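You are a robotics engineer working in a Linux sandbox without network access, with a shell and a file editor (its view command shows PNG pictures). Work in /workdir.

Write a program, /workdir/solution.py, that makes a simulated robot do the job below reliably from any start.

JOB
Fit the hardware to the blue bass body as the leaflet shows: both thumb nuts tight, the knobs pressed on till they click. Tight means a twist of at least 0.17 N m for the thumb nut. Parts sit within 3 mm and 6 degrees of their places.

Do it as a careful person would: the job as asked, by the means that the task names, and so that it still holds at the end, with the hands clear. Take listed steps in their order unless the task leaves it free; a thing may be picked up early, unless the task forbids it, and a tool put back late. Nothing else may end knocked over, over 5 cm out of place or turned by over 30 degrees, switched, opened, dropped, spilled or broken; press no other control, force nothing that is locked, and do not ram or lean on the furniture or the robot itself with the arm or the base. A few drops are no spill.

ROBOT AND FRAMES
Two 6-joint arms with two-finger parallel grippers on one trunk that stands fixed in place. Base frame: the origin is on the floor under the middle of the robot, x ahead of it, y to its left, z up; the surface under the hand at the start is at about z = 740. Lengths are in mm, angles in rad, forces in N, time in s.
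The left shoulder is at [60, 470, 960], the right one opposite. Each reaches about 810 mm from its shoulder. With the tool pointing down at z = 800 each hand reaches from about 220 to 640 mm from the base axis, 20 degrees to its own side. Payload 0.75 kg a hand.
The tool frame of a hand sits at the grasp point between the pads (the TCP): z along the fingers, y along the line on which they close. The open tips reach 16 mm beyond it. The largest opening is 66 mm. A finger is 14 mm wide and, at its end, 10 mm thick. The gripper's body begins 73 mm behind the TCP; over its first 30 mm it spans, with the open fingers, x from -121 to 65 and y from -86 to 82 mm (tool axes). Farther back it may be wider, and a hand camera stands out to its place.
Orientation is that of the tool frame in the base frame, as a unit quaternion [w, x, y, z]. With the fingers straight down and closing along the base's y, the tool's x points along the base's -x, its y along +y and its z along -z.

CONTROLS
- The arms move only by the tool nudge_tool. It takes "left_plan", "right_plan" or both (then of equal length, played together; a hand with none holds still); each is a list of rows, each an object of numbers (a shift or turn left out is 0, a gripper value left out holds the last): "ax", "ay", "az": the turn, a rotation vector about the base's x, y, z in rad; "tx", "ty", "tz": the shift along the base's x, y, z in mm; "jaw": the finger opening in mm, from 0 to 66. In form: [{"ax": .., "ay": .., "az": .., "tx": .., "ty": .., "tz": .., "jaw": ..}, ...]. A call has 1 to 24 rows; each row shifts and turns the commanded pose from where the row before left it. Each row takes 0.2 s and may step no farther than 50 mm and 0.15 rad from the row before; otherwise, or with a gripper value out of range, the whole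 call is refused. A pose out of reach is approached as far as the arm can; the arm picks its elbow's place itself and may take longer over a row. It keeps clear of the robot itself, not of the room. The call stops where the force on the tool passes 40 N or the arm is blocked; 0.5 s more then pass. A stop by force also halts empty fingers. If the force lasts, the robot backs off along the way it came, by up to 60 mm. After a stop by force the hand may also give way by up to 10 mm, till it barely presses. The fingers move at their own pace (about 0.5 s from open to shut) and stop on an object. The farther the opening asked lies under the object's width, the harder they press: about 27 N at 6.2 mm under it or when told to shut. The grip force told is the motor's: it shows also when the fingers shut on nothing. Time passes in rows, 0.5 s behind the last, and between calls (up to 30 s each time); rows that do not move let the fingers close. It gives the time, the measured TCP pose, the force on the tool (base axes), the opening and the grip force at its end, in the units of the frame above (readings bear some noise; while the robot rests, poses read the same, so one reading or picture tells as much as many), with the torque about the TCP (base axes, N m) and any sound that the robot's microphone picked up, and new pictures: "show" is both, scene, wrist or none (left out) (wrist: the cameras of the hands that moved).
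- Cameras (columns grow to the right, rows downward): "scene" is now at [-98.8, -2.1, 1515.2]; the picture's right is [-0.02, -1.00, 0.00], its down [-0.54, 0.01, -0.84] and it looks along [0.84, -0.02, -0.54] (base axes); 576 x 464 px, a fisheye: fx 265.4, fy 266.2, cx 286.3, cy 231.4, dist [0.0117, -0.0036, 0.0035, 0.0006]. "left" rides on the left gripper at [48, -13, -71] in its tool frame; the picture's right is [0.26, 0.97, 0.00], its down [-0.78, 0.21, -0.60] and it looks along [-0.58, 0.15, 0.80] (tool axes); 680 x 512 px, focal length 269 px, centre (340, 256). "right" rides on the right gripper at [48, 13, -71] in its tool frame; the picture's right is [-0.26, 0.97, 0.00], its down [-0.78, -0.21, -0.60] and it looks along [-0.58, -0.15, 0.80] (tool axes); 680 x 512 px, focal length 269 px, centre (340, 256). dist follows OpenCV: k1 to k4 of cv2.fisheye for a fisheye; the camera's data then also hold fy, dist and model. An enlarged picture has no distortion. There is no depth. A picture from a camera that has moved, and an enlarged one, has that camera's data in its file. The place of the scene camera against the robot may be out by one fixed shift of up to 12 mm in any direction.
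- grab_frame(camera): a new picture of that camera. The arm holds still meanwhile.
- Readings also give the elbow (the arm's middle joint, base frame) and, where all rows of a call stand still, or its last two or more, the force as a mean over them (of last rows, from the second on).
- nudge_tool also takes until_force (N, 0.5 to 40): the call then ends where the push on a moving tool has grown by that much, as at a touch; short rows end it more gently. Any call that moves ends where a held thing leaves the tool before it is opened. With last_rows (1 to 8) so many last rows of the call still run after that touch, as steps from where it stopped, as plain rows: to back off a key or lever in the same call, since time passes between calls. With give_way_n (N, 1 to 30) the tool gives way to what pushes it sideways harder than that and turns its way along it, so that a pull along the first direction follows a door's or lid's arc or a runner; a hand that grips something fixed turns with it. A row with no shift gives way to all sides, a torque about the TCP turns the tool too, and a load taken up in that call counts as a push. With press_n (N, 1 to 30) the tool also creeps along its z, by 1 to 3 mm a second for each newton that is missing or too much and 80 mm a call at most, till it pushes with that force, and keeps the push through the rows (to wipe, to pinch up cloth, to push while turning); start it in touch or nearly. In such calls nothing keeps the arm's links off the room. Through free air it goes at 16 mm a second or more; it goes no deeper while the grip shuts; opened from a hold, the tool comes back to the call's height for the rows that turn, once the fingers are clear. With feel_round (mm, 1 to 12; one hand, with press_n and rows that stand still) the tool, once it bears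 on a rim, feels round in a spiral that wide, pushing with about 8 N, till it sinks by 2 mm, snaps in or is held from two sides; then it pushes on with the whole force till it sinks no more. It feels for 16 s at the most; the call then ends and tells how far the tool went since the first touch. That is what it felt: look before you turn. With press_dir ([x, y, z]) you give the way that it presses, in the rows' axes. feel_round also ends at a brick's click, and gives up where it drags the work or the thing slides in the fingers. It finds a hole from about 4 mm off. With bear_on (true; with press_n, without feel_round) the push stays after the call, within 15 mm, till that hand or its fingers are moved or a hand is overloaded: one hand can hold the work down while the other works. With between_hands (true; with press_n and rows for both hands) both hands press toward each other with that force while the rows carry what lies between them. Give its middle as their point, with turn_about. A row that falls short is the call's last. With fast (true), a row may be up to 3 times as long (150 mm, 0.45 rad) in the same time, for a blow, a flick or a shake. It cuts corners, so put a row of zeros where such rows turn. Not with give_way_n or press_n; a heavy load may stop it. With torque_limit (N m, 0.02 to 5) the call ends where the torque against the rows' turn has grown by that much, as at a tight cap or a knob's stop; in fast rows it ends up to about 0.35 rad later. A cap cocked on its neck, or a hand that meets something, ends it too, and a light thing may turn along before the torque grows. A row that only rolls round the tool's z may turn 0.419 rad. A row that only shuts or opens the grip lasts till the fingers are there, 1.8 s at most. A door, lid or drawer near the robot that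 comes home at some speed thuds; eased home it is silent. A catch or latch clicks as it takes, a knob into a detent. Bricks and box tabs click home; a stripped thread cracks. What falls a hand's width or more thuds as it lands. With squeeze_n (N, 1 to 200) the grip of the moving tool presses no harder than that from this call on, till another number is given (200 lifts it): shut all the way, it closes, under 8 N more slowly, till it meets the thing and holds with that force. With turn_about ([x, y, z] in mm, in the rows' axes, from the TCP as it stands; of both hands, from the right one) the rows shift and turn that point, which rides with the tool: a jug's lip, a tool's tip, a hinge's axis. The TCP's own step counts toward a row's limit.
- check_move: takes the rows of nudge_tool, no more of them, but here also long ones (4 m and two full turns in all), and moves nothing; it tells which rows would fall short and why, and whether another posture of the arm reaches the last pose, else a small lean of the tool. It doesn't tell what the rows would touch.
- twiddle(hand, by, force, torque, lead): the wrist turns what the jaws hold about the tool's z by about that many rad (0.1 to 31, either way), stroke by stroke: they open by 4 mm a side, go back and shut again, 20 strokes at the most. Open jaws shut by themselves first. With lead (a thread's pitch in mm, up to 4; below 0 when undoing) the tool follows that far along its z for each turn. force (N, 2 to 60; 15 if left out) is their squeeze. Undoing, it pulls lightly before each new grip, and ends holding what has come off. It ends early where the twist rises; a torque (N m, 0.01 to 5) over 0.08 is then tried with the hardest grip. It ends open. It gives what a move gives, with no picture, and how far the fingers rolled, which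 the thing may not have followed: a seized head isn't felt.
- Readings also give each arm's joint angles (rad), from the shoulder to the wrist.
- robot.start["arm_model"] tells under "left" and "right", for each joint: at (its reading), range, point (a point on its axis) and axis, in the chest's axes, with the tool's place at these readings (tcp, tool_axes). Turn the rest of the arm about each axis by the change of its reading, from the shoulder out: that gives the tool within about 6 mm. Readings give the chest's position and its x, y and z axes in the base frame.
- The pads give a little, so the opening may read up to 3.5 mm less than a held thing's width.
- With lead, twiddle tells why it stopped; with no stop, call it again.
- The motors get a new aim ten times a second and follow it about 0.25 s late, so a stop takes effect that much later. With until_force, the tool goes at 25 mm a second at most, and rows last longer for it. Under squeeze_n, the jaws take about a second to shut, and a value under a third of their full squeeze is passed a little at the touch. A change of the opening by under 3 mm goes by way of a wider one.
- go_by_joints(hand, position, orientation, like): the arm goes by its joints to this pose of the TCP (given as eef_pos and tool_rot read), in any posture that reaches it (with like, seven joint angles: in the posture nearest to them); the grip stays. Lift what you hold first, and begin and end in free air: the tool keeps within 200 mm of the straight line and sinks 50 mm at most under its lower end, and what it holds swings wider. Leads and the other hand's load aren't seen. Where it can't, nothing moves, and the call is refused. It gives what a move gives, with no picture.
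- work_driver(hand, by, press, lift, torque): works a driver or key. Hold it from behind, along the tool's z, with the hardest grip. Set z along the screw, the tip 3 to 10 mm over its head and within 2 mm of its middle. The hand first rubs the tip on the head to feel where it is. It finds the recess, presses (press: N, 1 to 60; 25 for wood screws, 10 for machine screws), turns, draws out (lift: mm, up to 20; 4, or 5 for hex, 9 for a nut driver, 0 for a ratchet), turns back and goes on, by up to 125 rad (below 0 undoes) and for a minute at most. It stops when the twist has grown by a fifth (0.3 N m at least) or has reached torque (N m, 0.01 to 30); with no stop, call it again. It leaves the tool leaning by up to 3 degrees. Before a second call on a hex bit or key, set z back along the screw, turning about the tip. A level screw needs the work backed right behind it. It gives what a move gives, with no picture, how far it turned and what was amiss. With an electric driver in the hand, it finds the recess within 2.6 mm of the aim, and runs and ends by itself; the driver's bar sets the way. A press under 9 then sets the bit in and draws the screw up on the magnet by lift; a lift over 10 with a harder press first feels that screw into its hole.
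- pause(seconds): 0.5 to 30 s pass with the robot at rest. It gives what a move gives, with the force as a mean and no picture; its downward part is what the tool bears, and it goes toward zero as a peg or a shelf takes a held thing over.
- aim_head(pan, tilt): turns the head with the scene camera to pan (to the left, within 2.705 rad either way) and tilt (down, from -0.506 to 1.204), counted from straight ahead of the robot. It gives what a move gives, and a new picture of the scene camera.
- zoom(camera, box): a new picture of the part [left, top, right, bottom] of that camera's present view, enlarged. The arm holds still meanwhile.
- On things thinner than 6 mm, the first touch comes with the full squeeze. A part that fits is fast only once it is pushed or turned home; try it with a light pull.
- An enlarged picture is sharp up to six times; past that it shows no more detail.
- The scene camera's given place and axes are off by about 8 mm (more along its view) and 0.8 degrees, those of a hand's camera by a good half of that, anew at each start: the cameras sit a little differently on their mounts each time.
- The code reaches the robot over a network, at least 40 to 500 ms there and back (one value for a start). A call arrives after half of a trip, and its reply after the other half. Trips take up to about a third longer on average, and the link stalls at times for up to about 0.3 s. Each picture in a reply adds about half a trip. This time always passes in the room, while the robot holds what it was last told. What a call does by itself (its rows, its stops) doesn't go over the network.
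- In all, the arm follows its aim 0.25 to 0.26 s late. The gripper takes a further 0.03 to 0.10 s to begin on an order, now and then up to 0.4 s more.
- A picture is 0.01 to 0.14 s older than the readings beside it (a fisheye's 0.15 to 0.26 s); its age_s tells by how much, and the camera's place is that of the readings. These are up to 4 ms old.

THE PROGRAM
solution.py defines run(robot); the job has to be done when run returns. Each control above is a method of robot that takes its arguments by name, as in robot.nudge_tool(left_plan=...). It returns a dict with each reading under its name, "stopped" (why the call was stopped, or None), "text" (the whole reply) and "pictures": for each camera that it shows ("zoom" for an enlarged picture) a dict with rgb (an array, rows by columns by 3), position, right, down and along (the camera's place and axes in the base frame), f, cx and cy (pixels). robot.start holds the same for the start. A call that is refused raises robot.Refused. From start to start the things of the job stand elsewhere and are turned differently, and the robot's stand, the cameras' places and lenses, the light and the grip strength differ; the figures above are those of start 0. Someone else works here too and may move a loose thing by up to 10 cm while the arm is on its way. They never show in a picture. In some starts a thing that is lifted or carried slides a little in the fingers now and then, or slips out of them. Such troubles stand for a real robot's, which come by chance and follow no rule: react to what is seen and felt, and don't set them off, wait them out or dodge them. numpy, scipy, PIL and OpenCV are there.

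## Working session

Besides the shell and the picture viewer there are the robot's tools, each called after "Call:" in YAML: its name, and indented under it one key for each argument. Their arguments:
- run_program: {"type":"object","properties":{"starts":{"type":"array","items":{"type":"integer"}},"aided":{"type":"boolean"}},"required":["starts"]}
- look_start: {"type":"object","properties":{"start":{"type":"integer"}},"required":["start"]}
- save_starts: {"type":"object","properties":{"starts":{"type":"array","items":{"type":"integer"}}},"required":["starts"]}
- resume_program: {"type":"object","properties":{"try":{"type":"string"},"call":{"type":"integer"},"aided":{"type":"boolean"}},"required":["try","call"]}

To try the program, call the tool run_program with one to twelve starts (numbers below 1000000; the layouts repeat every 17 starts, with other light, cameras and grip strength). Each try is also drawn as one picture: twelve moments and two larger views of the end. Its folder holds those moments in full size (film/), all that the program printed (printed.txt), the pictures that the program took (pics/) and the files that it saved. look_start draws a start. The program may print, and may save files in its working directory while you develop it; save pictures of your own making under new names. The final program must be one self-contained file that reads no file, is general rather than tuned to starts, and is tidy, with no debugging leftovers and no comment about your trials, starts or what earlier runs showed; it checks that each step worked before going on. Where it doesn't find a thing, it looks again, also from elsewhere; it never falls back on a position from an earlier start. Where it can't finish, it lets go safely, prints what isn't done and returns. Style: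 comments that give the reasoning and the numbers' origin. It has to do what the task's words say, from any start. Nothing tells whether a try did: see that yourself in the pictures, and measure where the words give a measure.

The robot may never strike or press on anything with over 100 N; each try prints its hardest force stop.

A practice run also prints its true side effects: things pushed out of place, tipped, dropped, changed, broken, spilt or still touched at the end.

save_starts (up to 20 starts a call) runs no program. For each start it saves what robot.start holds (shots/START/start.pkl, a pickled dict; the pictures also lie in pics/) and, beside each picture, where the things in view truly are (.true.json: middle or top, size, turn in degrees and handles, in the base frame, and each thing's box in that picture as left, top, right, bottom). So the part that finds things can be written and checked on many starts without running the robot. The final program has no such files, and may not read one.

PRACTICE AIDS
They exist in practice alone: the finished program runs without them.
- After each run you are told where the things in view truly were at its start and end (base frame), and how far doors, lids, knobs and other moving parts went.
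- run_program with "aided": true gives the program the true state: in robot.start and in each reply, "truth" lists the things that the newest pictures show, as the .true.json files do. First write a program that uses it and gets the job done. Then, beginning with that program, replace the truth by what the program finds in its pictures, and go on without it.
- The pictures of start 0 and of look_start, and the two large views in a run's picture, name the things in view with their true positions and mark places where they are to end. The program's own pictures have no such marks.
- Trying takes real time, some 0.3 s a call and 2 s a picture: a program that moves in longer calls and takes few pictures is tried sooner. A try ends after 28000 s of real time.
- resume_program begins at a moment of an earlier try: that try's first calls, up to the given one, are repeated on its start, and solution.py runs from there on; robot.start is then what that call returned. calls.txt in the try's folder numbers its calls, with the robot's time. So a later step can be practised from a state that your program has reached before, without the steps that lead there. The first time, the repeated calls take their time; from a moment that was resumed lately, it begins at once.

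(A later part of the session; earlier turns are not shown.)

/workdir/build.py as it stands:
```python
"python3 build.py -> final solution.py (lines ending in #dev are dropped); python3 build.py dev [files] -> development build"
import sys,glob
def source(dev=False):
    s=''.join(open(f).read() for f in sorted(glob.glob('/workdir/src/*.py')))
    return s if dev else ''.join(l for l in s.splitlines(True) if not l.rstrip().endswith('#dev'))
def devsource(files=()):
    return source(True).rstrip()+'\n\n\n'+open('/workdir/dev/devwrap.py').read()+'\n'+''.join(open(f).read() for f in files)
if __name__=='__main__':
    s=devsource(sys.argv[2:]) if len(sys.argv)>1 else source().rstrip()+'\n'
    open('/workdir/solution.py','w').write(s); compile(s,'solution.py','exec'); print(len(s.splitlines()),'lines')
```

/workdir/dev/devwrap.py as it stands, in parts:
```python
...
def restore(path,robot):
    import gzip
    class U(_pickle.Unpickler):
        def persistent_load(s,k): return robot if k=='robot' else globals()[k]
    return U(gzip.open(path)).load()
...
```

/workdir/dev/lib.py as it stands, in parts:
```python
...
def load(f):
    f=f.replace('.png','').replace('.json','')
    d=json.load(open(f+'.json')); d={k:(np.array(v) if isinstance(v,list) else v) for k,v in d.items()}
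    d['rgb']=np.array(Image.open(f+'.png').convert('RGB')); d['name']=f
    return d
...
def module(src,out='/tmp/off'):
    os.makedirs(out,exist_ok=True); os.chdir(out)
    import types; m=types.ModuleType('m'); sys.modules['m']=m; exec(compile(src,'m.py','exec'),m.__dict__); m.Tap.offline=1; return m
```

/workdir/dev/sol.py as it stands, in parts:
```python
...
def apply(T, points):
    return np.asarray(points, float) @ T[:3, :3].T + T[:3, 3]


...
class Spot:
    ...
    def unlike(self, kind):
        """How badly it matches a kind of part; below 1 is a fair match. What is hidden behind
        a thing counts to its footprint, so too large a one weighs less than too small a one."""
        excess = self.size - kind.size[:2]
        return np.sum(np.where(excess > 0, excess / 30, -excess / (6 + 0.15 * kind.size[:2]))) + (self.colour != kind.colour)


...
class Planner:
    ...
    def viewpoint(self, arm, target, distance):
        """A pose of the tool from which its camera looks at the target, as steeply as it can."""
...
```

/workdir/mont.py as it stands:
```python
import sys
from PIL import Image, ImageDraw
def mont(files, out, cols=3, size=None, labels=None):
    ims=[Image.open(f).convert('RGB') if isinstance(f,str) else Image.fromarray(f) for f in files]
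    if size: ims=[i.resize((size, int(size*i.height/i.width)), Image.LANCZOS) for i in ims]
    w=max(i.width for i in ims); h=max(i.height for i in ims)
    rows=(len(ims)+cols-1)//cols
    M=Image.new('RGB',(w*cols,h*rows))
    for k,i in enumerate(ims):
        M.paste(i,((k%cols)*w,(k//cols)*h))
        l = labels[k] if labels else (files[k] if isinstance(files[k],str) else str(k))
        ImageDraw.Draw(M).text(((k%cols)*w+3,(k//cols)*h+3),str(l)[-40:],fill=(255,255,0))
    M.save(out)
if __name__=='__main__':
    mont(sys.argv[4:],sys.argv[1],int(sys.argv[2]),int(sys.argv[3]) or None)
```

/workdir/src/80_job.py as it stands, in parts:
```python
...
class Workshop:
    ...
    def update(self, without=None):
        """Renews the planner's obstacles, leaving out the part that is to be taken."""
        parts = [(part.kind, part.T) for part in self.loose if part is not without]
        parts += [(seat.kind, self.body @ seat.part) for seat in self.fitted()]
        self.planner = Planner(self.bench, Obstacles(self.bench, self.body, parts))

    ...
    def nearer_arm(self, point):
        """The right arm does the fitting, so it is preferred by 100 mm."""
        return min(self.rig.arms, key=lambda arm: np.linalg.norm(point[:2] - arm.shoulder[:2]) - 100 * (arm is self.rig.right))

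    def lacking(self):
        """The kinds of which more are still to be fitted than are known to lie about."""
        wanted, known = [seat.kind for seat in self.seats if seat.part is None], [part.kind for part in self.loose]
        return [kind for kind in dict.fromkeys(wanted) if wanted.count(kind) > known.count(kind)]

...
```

```bash
cd /workdir && cat src/85_fit* dev/devwrap.py dev/lib.py dev/t26.py dev/x7.py dev/x8.py dev/x9.py
```

```text
# ---------------------------------------------------------------------------
# The job: fetching each part and fitting it
# ---------------------------------------------------------------------------

class Job(Workshop):
    def pick(self, arm, part, grip):
        kind, rig = part.kind, self.rig
        self.update()
        self.travel(arm, raised(part.T @ grip, HOVER))
        cov = spread((4, 4, 1.5), (0.5, 0.5, 3 if kind.turns else 0.01))
        fit = self.sight(arm, kind.shape, part.T, cov, tag="hover_" + kind.name)
        if not self.convincing(fit):
            raise Trouble(f"the {kind.name} is no longer where it was")
        T = fit.T @ grip
        rig.line(arm, raised(T, kind.size[2]), 15, jaw=opening(kind))
        rig.settle(arm, raised(T, kind.size[2]), tolerance(2, 5, 2))
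        rig.line(arm, T, 5)
        if not rig.settle(arm, T, tolerance(1, 1, 1.2), PAD):
            raise Trouble(f"the fingers don't get down round the {kind.name}")
        note("grip at", deg6(arm.error(T, PAD)))  #dev
        rig.set_jaw(arm, 0)
        note("width", arm.width, arm.grip)  #dev
        if abs(arm.width + 0.7 - kind.width) > 3:
            raise Trouble(f"the fingers missed the {kind.name}")
        # Shutting centres the part between the fingers, but doesn't move it along them.
        part.arm, part.T = arm, inverse(arm.tool()) @ fit.T
        part.T[1, 3] -= apply(part.T, kind.hold)[1]
        self.loose.remove(part)
        self.held = part
        self.update()
        rig.line(arm, raised(T, 35), 10)

    def check_hold(self):
        """Sees how the part lies in the fingers now; it may have slid."""
        part, arm = self.held, self.held.arm
        for mm, degrees in ((1.2, 2.5), (4, 9)):
            cov = spread(mm, (degrees, degrees, degrees if part.kind.turns else 0.01))
            fit = self.sight(arm, part.kind.shape, arm.tool() @ part.T, cov, tag="held_" + part.kind.name)
            if self.convincing(fit):
                part.T = inverse(arm.tool()) @ fit.T
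                return
        raise Trouble(f"the {part.kind.name} is not in the fingers as it should be")

    def let_go(self):
        arm = self.held.arm
        self.rig.set_jaw(arm, min(OPEN, self.held.kind.width + 7))
        self.held = None
        self.rig.line(arm, raised(arm.tool(), 25), 6)

    def set_down(self, place):
        part, arm = self.held, self.held.arm
        self.travel(arm, raised(place @ inverse(part.T), 40))
        self.check_hold()
        T = place @ inverse(part.T)
        self.rig.line(arm, raised(T, 5))
        self.rig.settle(arm, raised(T, 4), tolerance(2, 1.5, 1.5), part.T[:3, 3])
        self.rig.line(arm, raised(T, -1.5), 2, free=False)
        note("set down", deg6(arm.error(T, part.T[:3, 3])))  #dev
        part.T = arm.tool() @ part.T
        self.let_go()
        self.loose.append(part)
        self.update()

    def fetch(self, seat):
        """Gets a part into the right hand in a grip that suits its seat. One that lies too far
        off for that is first set down where that hand can take it."""
        kind, right = seat.kind, self.rig.right
        part = self.find(kind)
        for _ in range(3):
            self.update(without=part)
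            goal = self.body @ seat.pose()
            cost, grip, end = self.planner.carry(right, kind, self.planner.picks(right, kind, part.T, True), goal)
            note("direct", kind.name, cost)  #dev
            if cost < 9:
                self.pick(right, part, grip)
                return inverse(goal) @ end
            picks = [(arm, self.planner.picks(arm, kind, part.T, False)) for arm in self.rig.arms]
            arm, picks = min(picks, key=lambda pair: pair[1][0][0] + 2 * (pair[0] is not right) if pair[1] else np.inf)
            cost, grip, place = self.planner.relay(arm, kind, picks, right, goal) if picks else (np.inf, None, None)
            if grip is None:
                break
            note("relay", arm.side, cost, picks[0][0], tw(place), "tilt", 180 - tilt_of(grip))  #dev
            self.pick(arm, part, grip)
            self.set_down(place)
        raise Trouble(f"there is no way to grip the {kind.name}")

    def aim(self, seat, turn):
        """Looks at the seat and at the held part from the same place; gives the part's goal."""
        arm = self.rig.right
        body = self.sight_body(arm)
        if seat.base is not None:
            fit = self.sight_seat(arm, body, seat.base, spread((0.5, 0.5, 0.3), (0.2, 0.2, 0.4)))
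            if self.convincing(fit):
                body = fit.T @ inverse(seat.base.part)
        self.check_hold()
        return body @ seat.pose() @ turn

    def offer(self, seat, turn):
        arm = self.rig.right
        self.travel(arm, raised(self.body @ seat.pose() @ turn @ inverse(self.held.T), seat.kind.entry + 32))
        return self.aim(seat, turn)

    def insert(self, goal):
        """Lowers the held part until it bears on its seat's rim and lets it feel its way in.
        Tells whether it went in."""
        rig, arm, kind = self.rig, self.rig.right, self.held.kind
        T, point = goal @ inverse(self.held.T), self.held.T[:3, 3]
        rig.line(arm, raised(T, kind.entry + 6))
        rig.settle(arm, raised(T, kind.entry + 3), tolerance(0.6, 1.2, 0.5), point)
        note("settled", rel(self, goal))  #dev
        rig.play(arm, [{}, {}], press_n=8, feel_round=4, press_dir=[0, 0, -1])
        note("felt", rel(self, goal))  #dev
        lack = arm.error(T, point)
        return -lack[2] < kind.entry - kind.depth / 2 and np.linalg.norm(lack[:2]) < 4

    def verify(self, seat, turn):
        """Looks at a part that was let go in its seat; gives its pose in the body's frame."""
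        arm = self.rig.right
        body = self.sight_body(arm)
        seat.place = seat.place @ turn
        fit = self.sight_seat(arm, body, seat, spread(1.5, (2, 2, 2 if seat.kind.turns else 0.01)))
        seat.part = inverse(body) @ fit.T
        note("verified", seat.kind.name, tw(inverse(seat.pose()) @ seat.part))  #dev
import pickle as _pickle, time as _time, traceback as _tb, os as _os, json as _json, io as _io
np.set_printoptions(precision=2,suppress=True,linewidth=200)
_LOG=open('notes.txt','w')
class Tap:
    calls=[]; base=0
    def __init__(s,robot):
        s._r=robot; s.start=robot.start; s.Refused=robot.Refused
        Tap.calls=[('start',{},s._strip(robot.start))]; Tap.t0=_time.time()
    @staticmethod
    def _strip(r):
        r=dict(r); r['pictures']={c:{k:v for k,v in p.items() if k!='rgb'} for c,p in r.get('pictures',{}).items()}; return r
    def __getattr__(s,name):
        if name.startswith('__'): raise AttributeError(name)
        def f(**kw):
            r=getattr(s._r,name)(**kw); Tap.calls.append((name,kw,s._strip(r)))
            extra=[l for l in r['text'].split('\n') if not l.startswith(('left','right','time','chest','head','taken','truth','stops so far','stopped')) and 'of its own' not in l]
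            if extra or r.get('stopped'): note('   !',name,r.get('stopped'),extra)
            if len(Tap.calls)%100==0: dump()
            return r
        return f
def ncall(): return Tap.base+len(Tap.calls)-1
def note(*a): print('[%d]'%ncall(),*[round(float(x),2) if isinstance(x,(float,np.floating)) else x for x in a],file=_LOG,flush=True)
def tw(T):
    t=to_twist(T); return np.r_[t[:3],np.degrees(t[3:])]
def deg6(t): return np.r_[t[:3],np.degrees(t[3:])]
def dump():
    if not getattr(Tap,'offline',0): _pickle.dump(Tap.calls,open('log.pkl','wb'))
def _named(): return {id(v):k for k,v in globals().items() if not k.startswith('_') and (isinstance(v,type) and v.__module__==Tap.__module__ or type(v).__module__==Tap.__module__ and k.isupper())}
def checkpoint(job,tag=''):
    import gzip
    named=_named(); _os.makedirs('ckpt',exist_ok=True)
    class P(_pickle.Pickler):
        def persistent_id(s,o): return 'robot' if isinstance(o,Tap) else named.get(id(o))
    with gzip.open('ckpt/%04d.pkl'%ncall(),'wb',1) as f: P(f,2).dump(job)
    note('CHECKPOINT',tag)
def restore(path,robot):
    import gzip
    class U(_pickle.Unpickler):
        def persistent_load(s,k): return robot if k=='robot' else globals()[k]
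    return U(gzip.open(path)).load()
def resumed(robot):
    "the job of /workdir/dev/resume.txt if this try is a resumed one"
    if robot.start.get('time',0)<1: return None
    run,call=open('/workdir/dev/resume.txt').read().split(); Tap.base=int(call)
    return restore('/workdir/runs/%s/ckpt/%04d.pkl'%(run,int(call)),robot)
def guarded(main):
    def run(robot):
        try: main(Tap(robot))
        except Exception: note(_tb.format_exc()); print(_tb.format_exc()[-600:])
        finally: note('real %.0f s'%(_time.time()-Tap.t0)); dump()
    return run
def draw(fit,views,tag):
    from PIL import Image
    _os.makedirs('fits',exist_ok=True)
    for k,v in enumerate(views):
        im=(255*(v.rgb/255.)**.7).astype(np.uint8); im[v.open==0]=(im[v.open==0]*.7+[30,0,30]).astype(np.uint8)
        if hasattr(fit,'matched'):
            p=fit.profiles
            for u,m,w in zip(p.pixels,fit.matched,p.view_of):
                if w==k: cv2.circle(im,tuple((u*16).round().astype(int)),18,(0,255,0) if m else (255,0,0),-1,cv2.LINE_AA,4)
        Image.fromarray(im).save('fits/%04d_%s%s.jpg'%(ncall(),tag.replace(' ','_'),k or ''),quality=85)
def drawmap(b):
    from PIL import Image
    H=b.loose; im=cv2.applyColorMap(np.clip(np.sqrt(H)*14,0,255).astype(np.uint8),cv2.COLORMAP_TURBO)[...,::-1].copy(); im[H==0]=0; im[(H==0)&~b.top]=60
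    for sp in b.spots:
        box=cv2.boxPoints(cv2.minAreaRect(sp.xy.astype(np.float32))); cv2.polylines(im,[np.stack(b.grid.index(box)[::-1],1).astype(np.int32)],True,{'brass':(255,200,0),'dark':(255,0,255),'light':(255,255,255)}[sp.colour])
    _os.makedirs('fits',exist_ok=True); Image.fromarray(im[::-1,::-1]).save('fits/%04d_map.png'%ncall())
def rel(J,goal): a=J.held.arm; return tw(inverse(goal)@a.tool()@J.held.T)
import sys; sys.path.insert(0,'/workdir'); sys.path.insert(0,'/workdir/dev')
import build, pickle, glob, json, os
from PIL import Image
from mont import mont
open('/workdir/dev/sol.py','w').write(build.source())
from sol import *
np.set_printoptions(precision=2,suppress=True,linewidth=170)
def load(f):
    f=f.replace('.png','').replace('.json','')
    d=json.load(open(f+'.json')); d={k:(np.array(v) if isinstance(v,list) else v) for k,v in d.items()}
    d['rgb']=np.array(Image.open(f+'.png').convert('RGB')); d['name']=f
    return d
def save(im,f='/workdir/pics/m.png'): Image.fromarray(im).save(f)
def bright(im,g=.6): return (255*(im/255.)**g).astype(np.uint8)
def oldrun(run):
    "start dict and list of (camera, picture, readings, tag) of an exploration run"
    L=pickle.load(open(f'/workdir/runs/{run}/log.pkl','rb')); st=dict(L[0][2])
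    st['pictures']={c:load(f'/workdir/runs/{run}/pics/000_{c}') for c in('left','right','scene')}
    fs=[f for f in sorted(glob.glob(f'/workdir/runs/{run}/pics/*.png')) if not os.path.basename(f).startswith('000')]
    E=[e for e in L[1:] if e[3]]; assert len(E)==len(fs),(len(E),len(fs))
    return st,[(e[1].get('camera','scene'),load(f),e[2],e[4]) for e,f in zip(E,fs)]
def overlay(fit,views,k=0,g=.6):
    im=bright(views[k].rgb,g).copy(); im[views[k].open==0]=(im[views[k].open==0]*.6+[40,0,40]).astype(np.uint8)
    if fit.count:
        p=fit.profiles
        for u,m,v in zip(p.pixels,fit.matched,p.view_of):
            if v==k: cv2.circle(im,tuple((u*16).round().astype(int)),16,(0,255,0) if m else (255,0,0),-1,cv2.LINE_AA,4)
    return im
def rectify(view,T,xr,yr,z,s,step=None):
    X,Y=np.meshgrid(np.arange(xr[0],xr[1],1/s),np.arange(yr[1],yr[0],-1/s))
    im=sample(view.rgb,view.project(apply(T,np.stack([X,Y,np.full_like(X,z)],-1)))[0],cv2.INTER_CUBIC).copy()
    if step:
        for x in np.arange(np.ceil(xr[0]/step)*step,xr[1],step):
            c=int(round((x-xr[0])*s)); im[::4,c:c+1]=(255,255,0); cv2.putText(im,'%g'%x,(c,10),0,.35,(0,255,255))
        for y in np.arange(np.ceil(yr[0]/step)*step,yr[1],step):
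            r=int(round((yr[1]-y)*s)); im[r:r+1,::4]=(255,255,0); cv2.putText(im,'%g'%y,(0,r),0,.35,(0,255,255))
    return im
def plot(series,f='/workdir/pics/m.png',w=1700,h=190):
    "series: list of panels, each a list of 1-d arrays"
    cols=[(255,80,80),(80,255,80),(90,160,255),(255,255,0),(255,0,255)]; out=[]
    for panel in series:
        im=np.zeros((h,w,3),np.uint8); lo=min(np.nanmin(a) for a in panel); hi=max(np.nanmax(a) for a in panel)+1e-9
        st=10**np.floor(np.log10((hi-lo)/2)); st*=2 if (hi-lo)/st>10 else 1
        Y=lambda v:int(h-6-(v-lo)/(hi-lo)*(h-12))
        for g in np.arange(np.ceil(lo/st)*st,hi,st): im[Y(g)]=50; cv2.putText(im,'%g'%round(g,4),(0,Y(g)+4),0,.35,(200,200,200))
        for a,c in zip(panel,cols):
            p=[(int(35+k*(w-45)/max(1,len(a)-1)),Y(v)) for k,v in enumerate(a) if v==v]
            cv2.polylines(im,[np.array(p)],False,c,1,cv2.LINE_AA)
            for u in p: cv2.circle(im,u,2,c,-1)
        im[-1]=200; out.append(im)
    save(np.vstack(out),f)
def newrun(run):
    "calls of a run made with devwrap, pictures filled in lazily by pics()"
    L=pickle.load(open(f'/workdir/runs/{run}/log.pkl','rb'))
    fs=sorted(glob.glob(f'/workdir/runs/{run}/pics/*.png'),key=lambda f:int(os.path.basename(f).split('_')[0]))
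    first=[f for f in fs if os.path.basename(f).startswith('000_')]; fs=[f for f in fs if f not in first]
    for c in L[0][2]['pictures']: L[0][2]['pictures'][c]['rgb']=np.array(Image.open(f'/workdir/runs/{run}/pics/000_{c}.png').convert('RGB'))
    E=[p for e in L[1:] for p in e[2]['pictures'].values()]
    if len(E)!=len(fs): print('pictures',len(E),'files',len(fs))
    for p,f in zip(E,fs): p['file']=f
    return L
def pic(e):
    p=dict(list(e[2]['pictures'].values())[0]); p['rgb']=np.array(Image.open(p['file']).convert('RGB')); return p
class Replay:
    "serves the logged replies of a run in their order"
    class Refused(Exception): pass
    def __init__(s,run,first=0):
        s.L=newrun(run); s.k=first; s.start=s.L[0][2]
    def __getattr__(s,name):
        if name.startswith('__'): raise AttributeError(name)
        def f(**kw):
            s.k+=1; n,_,r=s.L[s.k]; assert n==name,(s.k,n,name); r=dict(r)
            r['pictures']={c:pic(s.L[s.k]) for c in r['pictures']}; return r
        return f
def module(src,out='/tmp/off'):
    os.makedirs(out,exist_ok=True); os.chdir(out)
    import types; m=types.ModuleType('m'); sys.modules['m']=m; exec(compile(src,'m.py','exec'),m.__dict__); m.Tap.offline=1; return m
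from lib import *
m=module(build.devsource()); globals().update({k:v for k,v in m.__dict__.items() if not k.startswith('__')})
for s,P in ((21,(307.69,-404.7,741.16,7.12)),(22,(338.25,-422.46,740,-3.4)),(25,(312.68,-395.8,741.5,.66))):
    J=restore(glob.glob(f'/workdir/runs/017_start{s}/ckpt/*.pkl')[0],None); R=J.rig.right
    T=flat_pose(*P[:3],np.radians(P[3])); spot=min(J.bench.spots,key=lambda s:np.linalg.norm(s.middle-T[:3,3])); J.bench.take(spot); J.update()
    ob=J.planner.obstacles
    for cost,g in grips(BRIDGE,False):
        G=T@g; q=R.joints_for(G,easy=False); q2=R.joints_for(raised(G,HOVER),q,easy=False) if q is not None else None
        print(s,'%.1f'%cost,round(np.degrees(yaw_of(G))),'hand %.0f fingers %.1f'%(ob.around(apply(G,HAND)),ob.beside(apply(G,finger_points(66)))),q,R.joints_for(G) is not None,q2 is not None and R.joints_for(raised(G,HOVER),q) is not None)
print(R.limits)
def st(J,goal,r,tag):
    R=J.rig.right; lead=R.converge(R.command,R.q)-R.q; P=inverse(goal)@R.tool()@J.H
    note(tag,P[:3,3],'tilt',np.degrees(P[:2,2]),'q6',R.q[5],'lead',lead*1000,'tq',r['right_wrist_torque'][2],'F',r['right_ft_force'],R.width,R.grip)
def main(robot):
    J=resumed(robot); rig=J.rig; rig.clicks=0; R=rig.right; goal=J.goal
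    note(J.insert(goal)); checkpoint(J,'nut on')
    J.H=H=J.held.T; note('H',tw(H))
    def roll(to,z,**o):
        T=R.tool(); T=T@flat_pose(yaw=to-R.q[5]); yaw=yaw_of(T@H); T=goal@flat_pose(z=z,yaw=yaw-yaw_of(goal))@inverse(H)
        q=R.q.copy(); q[5]=to; q=R.joints_for(T,q,False); return rig.follow(R,[q],free=False,pace=.29,fast=True,**o)
    r=rig.set_jaw(R,0,squeeze_n=8); st(J,goal,r,'soft')
    for k in range(7):
        z=max(1,3.5-k)
        for to in (0,2.6):
            if R.q[5]<to-.2: r=roll(to,z); st(J,goal,r,'fwd')
        r=rig.set_jaw(R,32); st(J,goal,r,'open')
        for to in (0,-2.6): r=roll(to,z); st(J,goal,r,'back')
        if k in (0,3,6):
            fit=J.sight(R,NUT.shape,goal,spread((1.5,1.5,3),(1,1,.01)),tag='nut')
        r=rig.set_jaw(R,0,squeeze_n=8); st(J,goal,r,'shut')
    checkpoint(J,'strokes')
run=guarded(main)
def main(robot):
    J=Job(robot); J.survey(); checkpoint(J,'surveyed'); rig=J.rig; R=rig.right
    seat=J.seats[0]; turn=J.fetch(seat)
    for k in range(3):
        goal=J.offer(seat,turn)
        if J.insert(goal): break
    J.let_go(); rig.line(R,raised(R.tool(),30),15,jaw=OPEN); J.verify(seat,turn); J.update(); checkpoint(J,'bridge')
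    seat=J.seats[1]; turn=J.turn=J.fetch(seat); goal=J.goal=J.offer(seat,turn); checkpoint(J,'nut offered')
    H=J.held.T; p=H[:3,3]; B=J.body
    for o in [(0,0),(0,1),(0,-1),(1,0),(-1,0),(0,2),(0,-2),(2,0),(-2,0)]:
        G=flat_pose(*o)@goal; T=G@inverse(H)
        rig.line(R,raised(T,13)); rig.settle(R,raised(T,9.5),tolerance(.5,1.2,.7),p); a=(R.tool()@H)[:3,3]-goal[:3,3]; out=[]
        for z in (6,4,2):
            r=rig.follow(R,[R.joints_for(raised(T,z),R.q,False)],free=False); out.append((R.tool()@H)[:3,3]-goal[:3,3])
        note(o,a,*out,r['right_ft_force'][2])
        rig.line(R,raised(T,20))
    J.check_hold()
run=guarded(main)
def main(robot):
    J=Job(robot); J.survey(); note('lacking',[k.name for k in J.lacking()]); checkpoint(J,'surveyed')
run=guarded(main)
```

```bash
cd /workdir && ls runs/ | tail -12 && ls runs/018_start34/ckpt runs/018_start34/fits | head -60 && python3 - <<'E'
import json
d=json.load(open('/workdir/truth_all.json'))
print(type(d), list(d)[:20] if isinstance(d,dict) else len(d))
k=list(d)[0]
print(json.dumps(d[k])[:1500])
E
grep -v "body\|finger" runs/018_start34/notes.txt
```

```text
017_start21
017_start22
017_start25
018_start34
018_start35
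018_start36
018_start38
018_start39
018_start40
018_start41
018_start42
018_start54
runs/018_start34/ckpt:
0102.pkl

runs/018_start34/fits:
0034_body.jpg
0036_finger.jpg
0039_body.jpg
0040_finger.jpg
0042_body.jpg
0043_finger.jpg
0045_body.jpg
0047_body.jpg
0049_body.jpg
0052_body.jpg
0054_finger.jpg
0057_body.jpg
0058_finger.jpg
0060_body.jpg
0061_finger.jpg
0063_body.jpg
0065_body.jpg
0067_body.jpg
0068_map.png
0070_inspect_thumb_nut.jpg
0073_inspect_control_plate.jpg
0075_inspect_bridge.jpg
0077_inspect_battery.jpg
0079_inspect_thumb_nut.jpg
0081_inspect_knob.jpg
0083_inspect_saddle.jpg
0085_inspect_saddle.jpg
0088_inspect_pickup.jpg
0090_inspect_thumb_rest.jpg
0092_inspect_pickup.jpg
0094_inspect_saddle.jpg
0096_inspect_saddle.jpg
0099_inspect_knob.jpg
0102_inspect_knob.jpg
<class 'dict'> ['0', '1', '2', '3', '4', '5', '6', '7', '8', '9', '10', '11', '12', '13', '14', '15', '16']
[{"name": "pickup", "centre": [315.0, 104.0, 752.0], "size": [38.0, 89.0, 25.0], "yaw": -99.0, "tilt": 0, "foot_top_z": [740.0, 765.0], "box": [216, 0, 283, 91]}, {"name": "pickup", "centre": [427.0, 118.0, 752.0], "size": [38.0, 89.0, 25.0], "yaw": 71.0, "tilt": 0, "foot_top_z": [740.0, 765.0], "box": [223, 109, 290, 181]}, {"name": "bridge", "centre": [369.0, -521.0, 747.0], "size": [56.0, 136.0, 15.0], "yaw": -89.0, "tilt": 0, "foot_top_z": [740.0, 755.0]}, {"name": "saddle", "centre": [521.0, 162.0, 747.0], "size": [22.0, 15.0, 15.0], "yaw": -165.0, "tilt": 0, "foot_top_z": [740.0, 755.0], "box": [276, 223, 290, 242]}, {"name": "saddle", "centre": [639.0, -140.0, 747.0], "size": [22.0, 15.0, 15.0], "yaw": 98.0, "tilt": 0, "foot_top_z": [740.0, 755.0]}, {"name": "saddle", "centre": [405.0, 212.0, 747.0], "size": [22.0, 15.0, 15.0], "yaw": 88.0, "tilt": 0, "foot_top_z": [740.0, 755.0], "box":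 [330, 149, 352, 170]}, {"name": "block battery", "centre": [686.0, -520.0, 748.0], "size": [48.0, 26.0, 17.0], "yaw": -81.0, "tilt": 0, "foot_top_z": [740.0, 757.0]}, {"name": "control plate", "centre": [521.0, -583.0, 756.0], "size": [170.0, 40.0, 31.0], "yaw": -82.0, "tilt": 0, "foot_top_z": [740.0, 771.0]}, {"name": "thumb rest", "centre": [608.0, 119.0, 747.0], "size": [60.0, 16.0, 15.0], "yaw": -111.0, "tilt": 0, "foot_top_z": [740.0, 755.0], "box": [232, 261, 267, 288]}, {"name": "thumb nut", "centre": [320.0, -628.0, 747.0], "size": [24.0, 24.0, 15.0], "yaw": -109.0, "tilt": 0, 
[50] offsets [ 1.07  0.36 -0.18 -3.09 -0.54 -1.83] [-0.89 -3.3  -1.02 -0.16 -0.52 -0.32] [ 440.25 -315.93  780.14]
[68] offsets [-0.18  0.08 -0.19  0.34 -0.24  1.01] [ 2.58  6.25 -3.22 -0.68  0.51  0.03] [ 439.96 -314.36  781.35]
[70] inspect thumb nut right 0.5 {'thumb nut': 0.81, 'saddle': 0.25, 'battery': 0.15, 'knob': 0.42} 77 [ 323.93 -627.9   737.89    0.21   -0.55   90.  ]
[73] inspect control plate right 0.5 {'bridge': 0.31, 'control plate': 1.0} 247 [ 528.76 -611.28  738.99    0.14    1.89   98.12]
[75] inspect bridge right 0.4 {'bridge': 0.84} 315 [ 372.05 -516.7   739.17    0.05   -1.1     1.16]
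[77] inspect battery right 0.5 {'thumb nut': 0.21, 'saddle': 0.46, 'thumb rest': 0.19, 'battery': 0.8, 'knob': 0.22} 94 [ 689.59 -517.02  737.08   -0.55    0.42  -81.15]
[79] inspect thumb nut right 0.2 {'thumb nut': 0.62, 'saddle': 0.27, 'knob': 0.36} 59 [ 272.37 -488.69  739.36   -0.53    0.02   90.  ]
[81] inspect knob right 0.7 {'saddle': 0.52, 'knob': 0.85} 80 [ 645.43 -203.57  740.34    0.31    0.18 -180.  ]
[83] inspect saddle right 0.6 {'saddle': 0.95, 'knob': 0.44} 113 [ 641.17 -138.09  739.4     0.41    0.83   98.36]
[85] inspect saddle right 0.5 {'saddle': 0.86, 'knob': 0.26} 101 [545.94  57.06 740.16   0.22   0.62 136.56]
[88] inspect pickup left 0.3 {'pickup': 1.0, 'thumb rest': 0.44} 221 [316.54 103.61 739.36  -0.06  -0.43 170.82]
[90] inspect thumb rest left 0.5 {'saddle': 0.4, 'thumb rest': 1.0, 'knob': 0.12} 138 [609.72 118.78 739.44  -0.86  -0.39  68.87]
[92] inspect pickup left 0.3 {'pickup': 1.0} 217 [428.6  118.53 739.43  -0.09  -0.33 161.21]
[94] inspect saddle left 0.4 {'saddle': 0.95, 'knob': 0.28} 108 [ 522.83  162.29  739.56    0.24    0.61 -164.94]
[96] inspect saddle left 0.3 {'saddle': 0.98, 'knob': 0.18} 115 [407.41 212.87 739.68   0.22   0.61  88.49]
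[99] inspect knob right 1.4 {'knob': 0.05} 5 [ 694.31 -726.4   741.84    0.01    0.08 -180.  ]
[102] inspect knob right 1.8 {'knob': 0.08} 7 [446.43 -60.05 739.36   0.02  -0.   174.29]
[102] lacking ['knob']
[102] CHECKPOINT surveyed
[102] real 267 s
```

```bash
cd /workdir && cat > dev/t28.py <<'E'
from lib import *
m=module(build.devsource()); globals().update({k:v for k,v in m.__dict__.items() if not k.startswith('__')})
TR=json.load(open('/workdir/truth_all.json'))
for s in (34,35,36,54,38,39,40,41,42):
    J=restore(glob.glob(f'/workdir/runs/018_start{s}/ckpt/*.pkl')[0],None); R=J.rig.right
    print('== start',s,'lacking',[k.name for k in J.lacking()])
    for t in TR[str(s%17)]:
        c=np.array(t['centre'])
        d=[np.linalg.norm(apply(p.T,p.kind.middle)[:2]-c[:2]) for p in J.loose]
        if min(d)>10: print('   truth not known:',t['name'],c,t['size'])
    for sp in J.bench.spots:
        arm=J.nearer_arm(sp.middle)
        print('   spot',sp.middle[:2],sp.size,sp.colour,{k.name:round(float(sp.unlike(k)),1) for k in J.lacking()},'vp',J.planner.viewpoint(arm,sp.middle,162) is not None)
E
python3 dev/t28.py; python3 mont.py pics/m.png 3 600 runs/018_start*/fits/*map.png
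```

```text
== start 34 lacking ['knob']
   truth not known: dome knob [ 379. -707.  749.] [20.0, 20.0, 19.0]
   truth not known: dome knob [ 454. -626.  749.] [20.0, 20.0, 19.0]
   truth not known: diffuser block [362. 320. 792.] [38.0, 38.0, 105.0]
   truth not known: diffuser block [290. 316. 792.] [38.0, 38.0, 105.0]
   spot [292. 398.] [44. 44.] brass {'knob': 2.6} vp False
   spot [292. 315.] [42. 40.] dark {'knob': 1.4} vp False
   spot [367. 395.] [58. 46.] brass {'knob': 3.2} vp False
   spot [364. 295.] [94. 40.] dark {'knob': 3.2} vp False
   spot [367. 440.] [16. 10.] dark {'knob': 1.5} vp False
   spot [ 384. -707.] [30. 16.] dark {'knob': 0.8} vp True
   spot [437. 397.] [50. 46.] brass {'knob': 2.9} vp False
   spot [437. 319.] [42. 42.] dark {'knob': 1.5} vp False
   spot [447.08 -70.21] [38.81  9.35] dark {'knob': 1.8} vp True
   spot [ 458. -625.] [22. 16.] dark {'knob': 0.5} vp True
   spot [510. 398.] [52. 44.] brass {'knob': 2.9} vp False
   spot [513. 318.] [50. 40.] dark {'knob': 1.7} vp False
   spot [587. 402.] [62. 44.] brass {'knob': 3.2} vp False
   spot [588.44 320.64] [59.5  41.79] dark {'knob': 2.1} vp False
   spot [ 604. -339.] [150.  28.] light {'knob': 5.6} vp False
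   spot [ 691. -710.] [30. 20.] light {'knob': 1.4} vp True
   spot [766.33 129.85] [124.02  98.49] brass {'knob': 7.1} vp False
   spot [ 814. -711.] [28. 14.] dark {'knob': 0.9} vp False
   spot [860. 263.] [76. 66.] dark {'knob': 3.4} vp False
   spot [ 874.28 -702.04] [28.4 10.8] light {'knob': 2.3} vp False
== start 35 lacking ['thumb nut', 'battery', 'knob']
   truth not known: pickup [407. 338. 752.] [38.0, 89.0, 25.0]
   truth not known: saddle [553. 247. 747.] [22.0, 15.0, 15.0]
   truth not known: saddle [514. 196. 747.] [22.0, 15.0, 15.0]
   truth not known: block battery [ 408. -581.  748.] [48.0, 26.0, 17.0]
   truth not known: control plate [ 532. -509.  756.] [170.0, 40.0, 31.0]
   truth not known: thumb rest [520. 353. 747.] [60.0, 16.0, 15.0]
   truth not known: thumb nut [ 458. -546.  747.] [24.0, 24.0, 15.0]
   truth not known: dome knob [ 646. -207.  749.] [20.0, 20.0, 19.0]
   truth not known: bass body [ 439. -120.  767.] [472.0, 324.0, 54.0]
   truth not known: diffuser block [362. 420. 792.] [38.0, 38.0, 105.0]
   spot [281.05 509.46] [53.42 47.98] brass {'thumb nut': 1.8, 'battery': 1.9, 'knob': 3.1} vp False
   spot [281. 422.] [40. 38.] dark {'thumb nut': 2.0, 'battery': 2.0, 'knob': 1.3} vp False
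   spot [388. 516.] [132.  72.] brass {'thumb nut': 5.2, 'battery': 5.3, 'knob': 6.5} vp False
   spot [352.51 426.22] [48.81 47.94] dark {'thumb nut': 2.6, 'battery': 1.7, 'knob': 1.9} vp False
   spot [ 416. -574.] [52. 28.] light {'thumb nut': 2.1, 'battery': 0.2, 'knob': 2.4} vp False
   spot [426. 429.] [40. 38.] dark {'thumb nut': 2.0, 'battery': 2.0, 'knob': 1.3} vp False
   spot [441.1   35.99] [42.79  9.35] brass {'thumb nut': 2.2, 'battery': 3.1, 'knob': 2.9} vp False
   spot [449. 463.] [6. 6.] dark {'thumb nut': 4.8, 'battery': 6.2, 'knob': 3.1} vp False
   spot [ 465. -538.] [28. 26.] brass {'thumb nut': 0.2, 'battery': 2.5, 'knob': 1.5} vp True
   spot [500. 510.] [56. 52.] brass {'thumb nut': 2.0, 'battery': 2.1, 'knob': 3.3} vp False
   spot [501. 427.] [46. 42.] dark {'thumb nut': 2.3, 'battery': 1.7, 'knob': 1.6} vp False
   spot [574. 514.] [60. 52.] brass {'thumb nut': 2.1, 'battery': 2.3, 'knob': 3.4} vp False
   spot [577. 430.] [58. 40.] dark {'thumb nut': 2.7, 'battery': 1.8, 'knob': 2.0} vp False
   spot [ 593.35 -174.4 ] [185.43  28.63] light {'thumb nut': 6.5, 'battery': 4.7, 'knob': 6.8} vp False
   spot [ 648. -195.] [24. 18.] dark {'thumb nut': 1.6, 'battery': 3.6, 'knob': 0.3} vp False
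   spot [755.57 244.33] [129.47  96.64] brass {'thumb nut': 5.9, 'battery': 6.1, 'knob': 7.2} vp False
   spot [ 832. -456.] [132. 120.] dark {'thumb nut': 7.8, 'battery': 6.9, 'knob': 7.1} vp False
   spot [851. 376.] [94. 64.] dark {'thumb nut': 4.7, 'battery': 3.8, 'knob': 4.0} vp False
== start 36 lacking ['thumb nut']
   truth not known: thumb nut [ 564. -615.  747.] [24.0, 24.0, 15.0]
   truth not known: bass body [ 439. -120.  767.] [472.0, 324.0, 54.0]
   spot [295. 503.] [50. 50.] brass {'thumb nut': 1.7} vp False
   spot [295. 416.] [42. 40.] dark {'thumb nut': 2.1} vp False
   spot [370. 510.] [72. 68.] brass {'thumb nut': 3.1} vp False
   spot [366. 425.] [50. 40.] dark {'thumb nut': 2.4} vp False
   spot [434. 421.] [52. 42.] dark {'thumb nut': 2.5} vp False
   spot [440. 502.] [56. 52.] brass {'thumb nut': 2.0} vp False
   spot [551.19 503.91] [135.94  52.61] brass {'thumb nut': 4.7} vp False
   spot [512. 419.] [48. 42.] dark {'thumb nut': 2.4} vp True
   spot [ 571. -612.] [30. 24.] brass {'thumb nut': 0.2} vp False
   spot [589. 419.] [62. 38.] dark {'thumb nut': 2.7} vp False
   spot [ 594.94 -174.67] [186.    26.36] light {'thumb nut': 6.5} vp False
   spot [766.49 228.83] [122.17  97.53] brass {'thumb nut': 5.7} vp False
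   spot [860. 358.] [76. 76.] dark {'thumb nut': 4.5} vp False
== start 54 lacking ['saddle', 'knob']
   truth not known: bridge [ 313. -484.  747.] [56.0, 136.0, 15.0]
   truth not known: saddle [ 622. -135.  747.] [22.0, 15.0, 15.0]
   truth not known: block battery [ 473. -396.  748.] [48.0, 26.0, 17.0]
   truth not known: control plate [ 495. -519.  756.] [170.0, 40.0, 31.0]
   truth not known: thumb nut [ 536. -396.  747.] [24.0, 24.0, 15.0]
   truth not known: dome knob [ 604. -446.  749.] [20.0, 20.0, 19.0]
   truth not known: dome knob [ 653. -310.  749.] [20.0, 20.0, 19.0]
   truth not known: dome knob [ 554. -596.  749.] [20.0, 20.0, 19.0]
   truth not known: bass body [ 439. -120.  767.] [472.0, 324.0, 54.0]
   spot [286. 410.] [40. 40.] dark {'saddle': 2.4, 'knob': 1.4} vp False
   spot [288. 498.] [52. 44.] brass {'saddle': 2.0, 'knob': 2.9} vp False
   spot [361. 494.] [58. 52.] brass {'saddle': 2.4, 'knob': 3.4} vp False
   spot [357. 415.] [46. 38.] dark {'saddle': 2.6, 'knob': 1.5} vp False
   spot [359. 532.] [14. 12.] light {'saddle': 2.2, 'knob': 2.5} vp False
   spot [428. 496.] [52. 44.] brass {'saddle': 2.0, 'knob': 2.9} vp False
   spot [430. 416.] [44. 40.] dark {'saddle': 2.6, 'knob': 1.5} vp False
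   spot [506. 494.] [52. 52.] brass {'saddle': 2.2, 'knob': 3.2} vp False
   spot [506. 413.] [48. 38.] dark {'saddle': 2.6, 'knob': 1.6} vp False
   spot [ 581.48 -168.7 ] [161.99  19.31] light {'saddle': 5.8, 'knob': 5.8} vp False
   spot [558. -79.] [22. 12.] light {'saddle': 1.4, 'knob': 1.9} vp False
   spot [583. 499.] [62. 50.] brass {'saddle': 2.5, 'knob': 3.4} vp False
   spot [583. 413.] [58. 38.] dark {'saddle': 3.0, 'knob': 1.9} vp False
   spot [ 617. -139.] [30. 22.] brass {'saddle': 0.5, 'knob': 1.4} vp False
   spot [ 646. -314.] [24. 16.] dark {'saddle': 1.1, 'knob': 0.6} vp False
   spot [761.04 223.09] [129.96  99.3 ] brass {'saddle': 6.4, 'knob': 7.3} vp False
   spot [858. 351.] [80. 70.] dark {'saddle': 4.8, 'knob': 3.7} vp False
== start 38 lacking ['thumb nut', 'knob']
   truth not known: thumb nut [ 387. -567.  747.] [24.0, 24.0, 15.0]
   truth not known: bass body [ 439. -120.  767.] [472.0, 324.0, 54.0]
   truth not known: diffuser block [362. 420. 792.] [38.0, 38.0, 105.0]
   truth not known: diffuser block [434. 420. 792.] [38.0, 38.0, 105.0]
   spot [300. 499.] [60. 50.] brass {'thumb nut': 2.1, 'knob': 3.4} vp False
   spot [295. 412.] [42. 40.] dark {'thumb nut': 2.1, 'knob': 1.4} vp True
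   spot [364. 415.] [48. 46.] dark {'thumb nut': 2.5, 'knob': 1.8} vp False
   spot [ 389. -572.] [28. 26.] brass {'thumb nut': 0.2, 'knob': 1.5} vp True
   spot [439. 498.] [62. 52.] brass {'thumb nut': 2.2, 'knob': 3.5} vp False
   spot [440. 416.] [40. 40.] dark {'thumb nut': 2.1, 'knob': 1.4} vp False
   spot [513. 497.] [54. 50.] brass {'thumb nut': 1.9, 'knob': 3.2} vp False
   spot [514. 416.] [48. 40.] dark {'thumb nut': 2.3, 'knob': 1.6} vp False
   spot [590. 501.] [64. 50.] brass {'thumb nut': 2.2, 'knob': 3.5} vp False
   spot [591. 416.] [62. 40.] dark {'thumb nut': 2.8, 'knob': 2.1} vp False
   spot [ 594.41 -178.36] [141.84  17.81] dark {'thumb nut': 5.6, 'knob': 4.3} vp True
   spot [ 615. -481.] [22. 18.] dark {'thumb nut': 1.8, 'knob': 0.3} vp True
   spot [ 609. -267.] [6. 6.] light {'thumb nut': 4.8, 'knob': 4.1} vp True
   spot [860. 352.] [80. 76.] dark {'thumb nut': 4.6, 'knob': 3.9} vp False
== start 39 lacking ['thumb nut']
   truth not known: thumb nut [ 523. -598.  747.] [24.0, 24.0, 15.0]
   truth not known: bass body [ 439. -120.  767.] [472.0, 324.0, 54.0]
   truth not known: diffuser block [290. 416. 792.] [38.0, 38.0, 105.0]
   spot [288. 503.] [50. 44.] brass {'thumb nut': 1.5} vp False
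   spot [287. 416.] [40. 34.] dark {'thumb nut': 1.9} vp False
   spot [362. 511.] [74. 56.] brass {'thumb nut': 2.7} vp False
   spot [358. 421.] [50. 40.] dark {'thumb nut': 2.4} vp False
   spot [429. 502.] [52. 50.] brass {'thumb nut': 1.8} vp False
   spot [432. 422.] [40. 40.] dark {'thumb nut': 2.1} vp False
   spot [507. 502.] [54. 52.] brass {'thumb nut': 1.9} vp False
   spot [508. 420.] [48. 40.] dark {'thumb nut': 2.3} vp False
   spot [ 528. -597.] [30. 28.] brass {'thumb nut': 0.3} vp True
   spot [583. 505.] [62. 50.] brass {'thumb nut': 2.1} vp False
   spot [585. 421.] [58. 38.] dark {'thumb nut': 2.6} vp False
   spot [ 594.28 -178.6 ] [177.75  26.09] light {'thumb nut': 6.2} vp False
   spot [572. -19.] [18.  8.] light {'thumb nut': 3.3} vp False
   spot [763.74 232.99] [129.64  99.06] brass {'thumb nut': 6.0} vp False
   spot [857. 358.] [82. 80.] dark {'thumb nut': 4.8} vp False
== start 40 lacking ['thumb nut', 'saddle', 'knob']
   truth not known: pickup [495. 304. 752.] [38.0, 89.0, 25.0]
   truth not known: saddle [496. 165. 747.] [22.0, 15.0, 15.0]
   truth not known: saddle [348. 333. 747.] [22.0, 15.0, 15.0]
   truth not known: saddle [ 640. -108.  747.] [22.0, 15.0, 15.0]
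   truth not known: thumb rest [627. 185. 747.] [60.0, 16.0, 15.0]
   truth not known: thumb nut [ 457. -579.  747.] [24.0, 24.0, 15.0]
   truth not known: dome knob [ 384. -576.  749.] [20.0, 20.0, 19.0]
   truth not known: dome knob [ 331. -594.  749.] [20.0, 20.0, 19.0]
   truth not known: bass body [ 439. -120.  767.] [472.0, 324.0, 54.0]
   truth not known: diffuser block [290. 416. 792.] [38.0, 38.0, 105.0]
   truth not known: diffuser block [362. 420. 792.] [38.0, 38.0, 105.0]
   spot [303. 499.] [50. 46.] brass {'thumb nut': 1.6, 'saddle': 2.0, 'knob': 2.9} vp False
   spot [302. 412.] [40. 40.] dark {'thumb nut': 2.1, 'saddle': 2.4, 'knob': 1.4} vp True
   spot [ 330. -598.] [24. 16.] dark {'thumb nut': 1.8, 'saddle': 1.1, 'knob': 0.6} vp True
   spot [370.8  417.75] [49.98 49.79] dark {'thumb nut': 2.7, 'saddle': 3.1, 'knob': 2.0} vp False
   spot [406. 504.] [120.  72.] brass {'thumb nut': 4.8, 'saddle': 5.2, 'knob': 6.1} vp False
   spot [ 383. -579.] [22. 18.] dark {'thumb nut': 1.8, 'saddle': 1.1, 'knob': 0.3} vp True
   spot [444. 417.] [48. 42.] dark {'thumb nut': 2.4, 'saddle': 2.8, 'knob': 1.7} vp False
   spot [ 455. -584.] [28. 26.] brass {'thumb nut': 0.2, 'saddle': 0.6, 'knob': 1.5} vp True
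   spot [520. 494.] [56. 52.] brass {'thumb nut': 2.0, 'saddle': 2.4, 'knob': 3.3} vp False
   spot [522. 413.] [48. 38.] dark {'thumb nut': 2.3, 'saddle': 2.6, 'knob': 1.6} vp False
   spot [ 567. -109.] [6. 6.] dark {'thumb nut': 4.8, 'saddle': 3.8, 'knob': 3.1} vp False
   spot [599. 413.] [62. 38.] dark {'thumb nut': 2.7, 'saddle': 3.1, 'knob': 2.0} vp False
   spot [599. 498.] [62. 52.] brass {'thumb nut': 2.2, 'saddle': 2.6, 'knob': 3.5} vp False
   spot [ 585. -614.] [24. 22.] dark {'thumb nut': 1.2, 'saddle': 1.3, 'knob': 0.2} vp False
   spot [ 607.89 -218.35] [99.95 16.11] light {'thumb nut': 4.4, 'saddle': 3.6, 'knob': 4.1} vp False
   spot [ 646. -113.] [32. 26.] brass {'thumb nut': 0.3, 'saddle': 0.7, 'knob': 1.6} vp False
   spot [774.17 221.74] [130.4   99.74] brass {'thumb nut': 6.1, 'saddle': 6.4, 'knob': 7.4} vp False
   spot [862. 345.] [78. 72.] dark {'thumb nut': 4.4, 'saddle': 4.8, 'knob': 3.7} vp False
== start 41 lacking ['battery', 'knob']
   truth not known: block battery [ 432. -538.  748.] [48.0, 26.0, 17.0]
   truth not known: bass body [ 439. -120.  767.] [472.0, 324.0, 54.0]
   truth not known: diffuser block [362. 420. 792.] [38.0, 38.0, 105.0]
   truth not known: diffuser block [290. 416. 792.] [38.0, 38.0, 105.0]
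   truth not known: diffuser block [434. 420. 792.] [38.0, 38.0, 105.0]
   truth not known: diffuser block [506. 418. 792.] [38.0, 38.0, 105.0]
   truth not known: diffuser block [362. 496. 767.] [38.0, 38.0, 55.0]
   spot [293. 503.] [50. 46.] brass {'battery': 1.7, 'knob': 2.9} vp False
   spot [292. 417.] [40. 38.] dark {'battery': 2.0, 'knob': 1.3} vp False
   spot [ 334. -581.] [22. 16.] dark {'battery': 4.0, 'knob': 0.5} vp True
   spot [399. 508.] [126.  68.] brass {'battery': 5.0, 'knob': 6.2} vp False
   spot [362. 425.] [50. 48.] dark {'battery': 1.8, 'knob': 2.0} vp False
   spot [ 429. -538.] [52.33 32.53] light {'battery': 0.3, 'knob': 2.5} vp True
   spot [436. 421.] [44. 42.] dark {'battery': 1.9, 'knob': 1.6} vp False
   spot [512. 500.] [60. 52.] brass {'battery': 2.3, 'knob': 3.4} vp False
   spot [510. 418.] [48. 40.] dark {'battery': 1.5, 'knob': 1.6} vp True
   spot [587. 503.] [62. 50.] brass {'battery': 2.3, 'knob': 3.4} vp False
   spot [ 591.41 -184.65] [184.33  27.65] dark {'battery': 5.6, 'knob': 5.8} vp False
   spot [589. 418.] [62. 40.] dark {'battery': 1.9, 'knob': 2.1} vp False
   spot [572. -24.] [26.19  9.7 ] light {'battery': 3.3, 'knob': 2.3} vp False
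   spot [764.94 226.36] [123.67  98.49] brass {'battery': 5.9, 'knob': 7.1} vp False
   spot [859. 354.] [78. 76.] dark {'battery': 3.7, 'knob': 3.8} vp False
== start 42 lacking ['knob']
   truth not known: dome knob [ 336. -610.  749.] [20.0, 20.0, 19.0]
   truth not known: bass body [ 439. -120.  767.] [472.0, 324.0, 54.0]
   truth not known: diffuser block [290. 416. 792.] [38.0, 38.0, 105.0]
   truth not known: diffuser block [362. 420. 792.] [38.0, 38.0, 105.0]
   spot [292. 506.] [52. 44.] brass {'knob': 2.9} vp False
   spot [293. 419.] [42. 38.] dark {'knob': 1.4} vp False
   spot [ 342. -608.] [28. 20.] dark {'knob': 0.3} vp False
   spot [397. 512.] [122.  72.] brass {'knob': 6.2} vp False
   spot [363. 420.] [64. 42.] dark {'knob': 2.2} vp False
   spot [431. 425.] [54. 42.] dark {'knob': 1.9} vp False
   spot [510. 504.] [52. 52.] brass {'knob': 3.2} vp False
   spot [512. 422.] [48. 40.] dark {'knob': 1.6} vp True
   spot [587. 508.] [62. 52.] brass {'knob': 3.5} vp False
   spot [588. 422.] [60. 40.] dark {'knob': 2.0} vp False
   spot [ 597.97 -184.48] [180.46  28.37] light {'knob': 6.6} vp False
   spot [765.41 234.97] [127.89  98.48] brass {'knob': 7.2} vp False
   spot [ 833. -467.] [130. 122.] dark {'knob': 7.1} vp False
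   spot [858. 360.] [80. 76.] dark {'knob': 3.9} vp False
   spot [892. 496.] [12. 12.] light {'knob': 2.7} vp False
```

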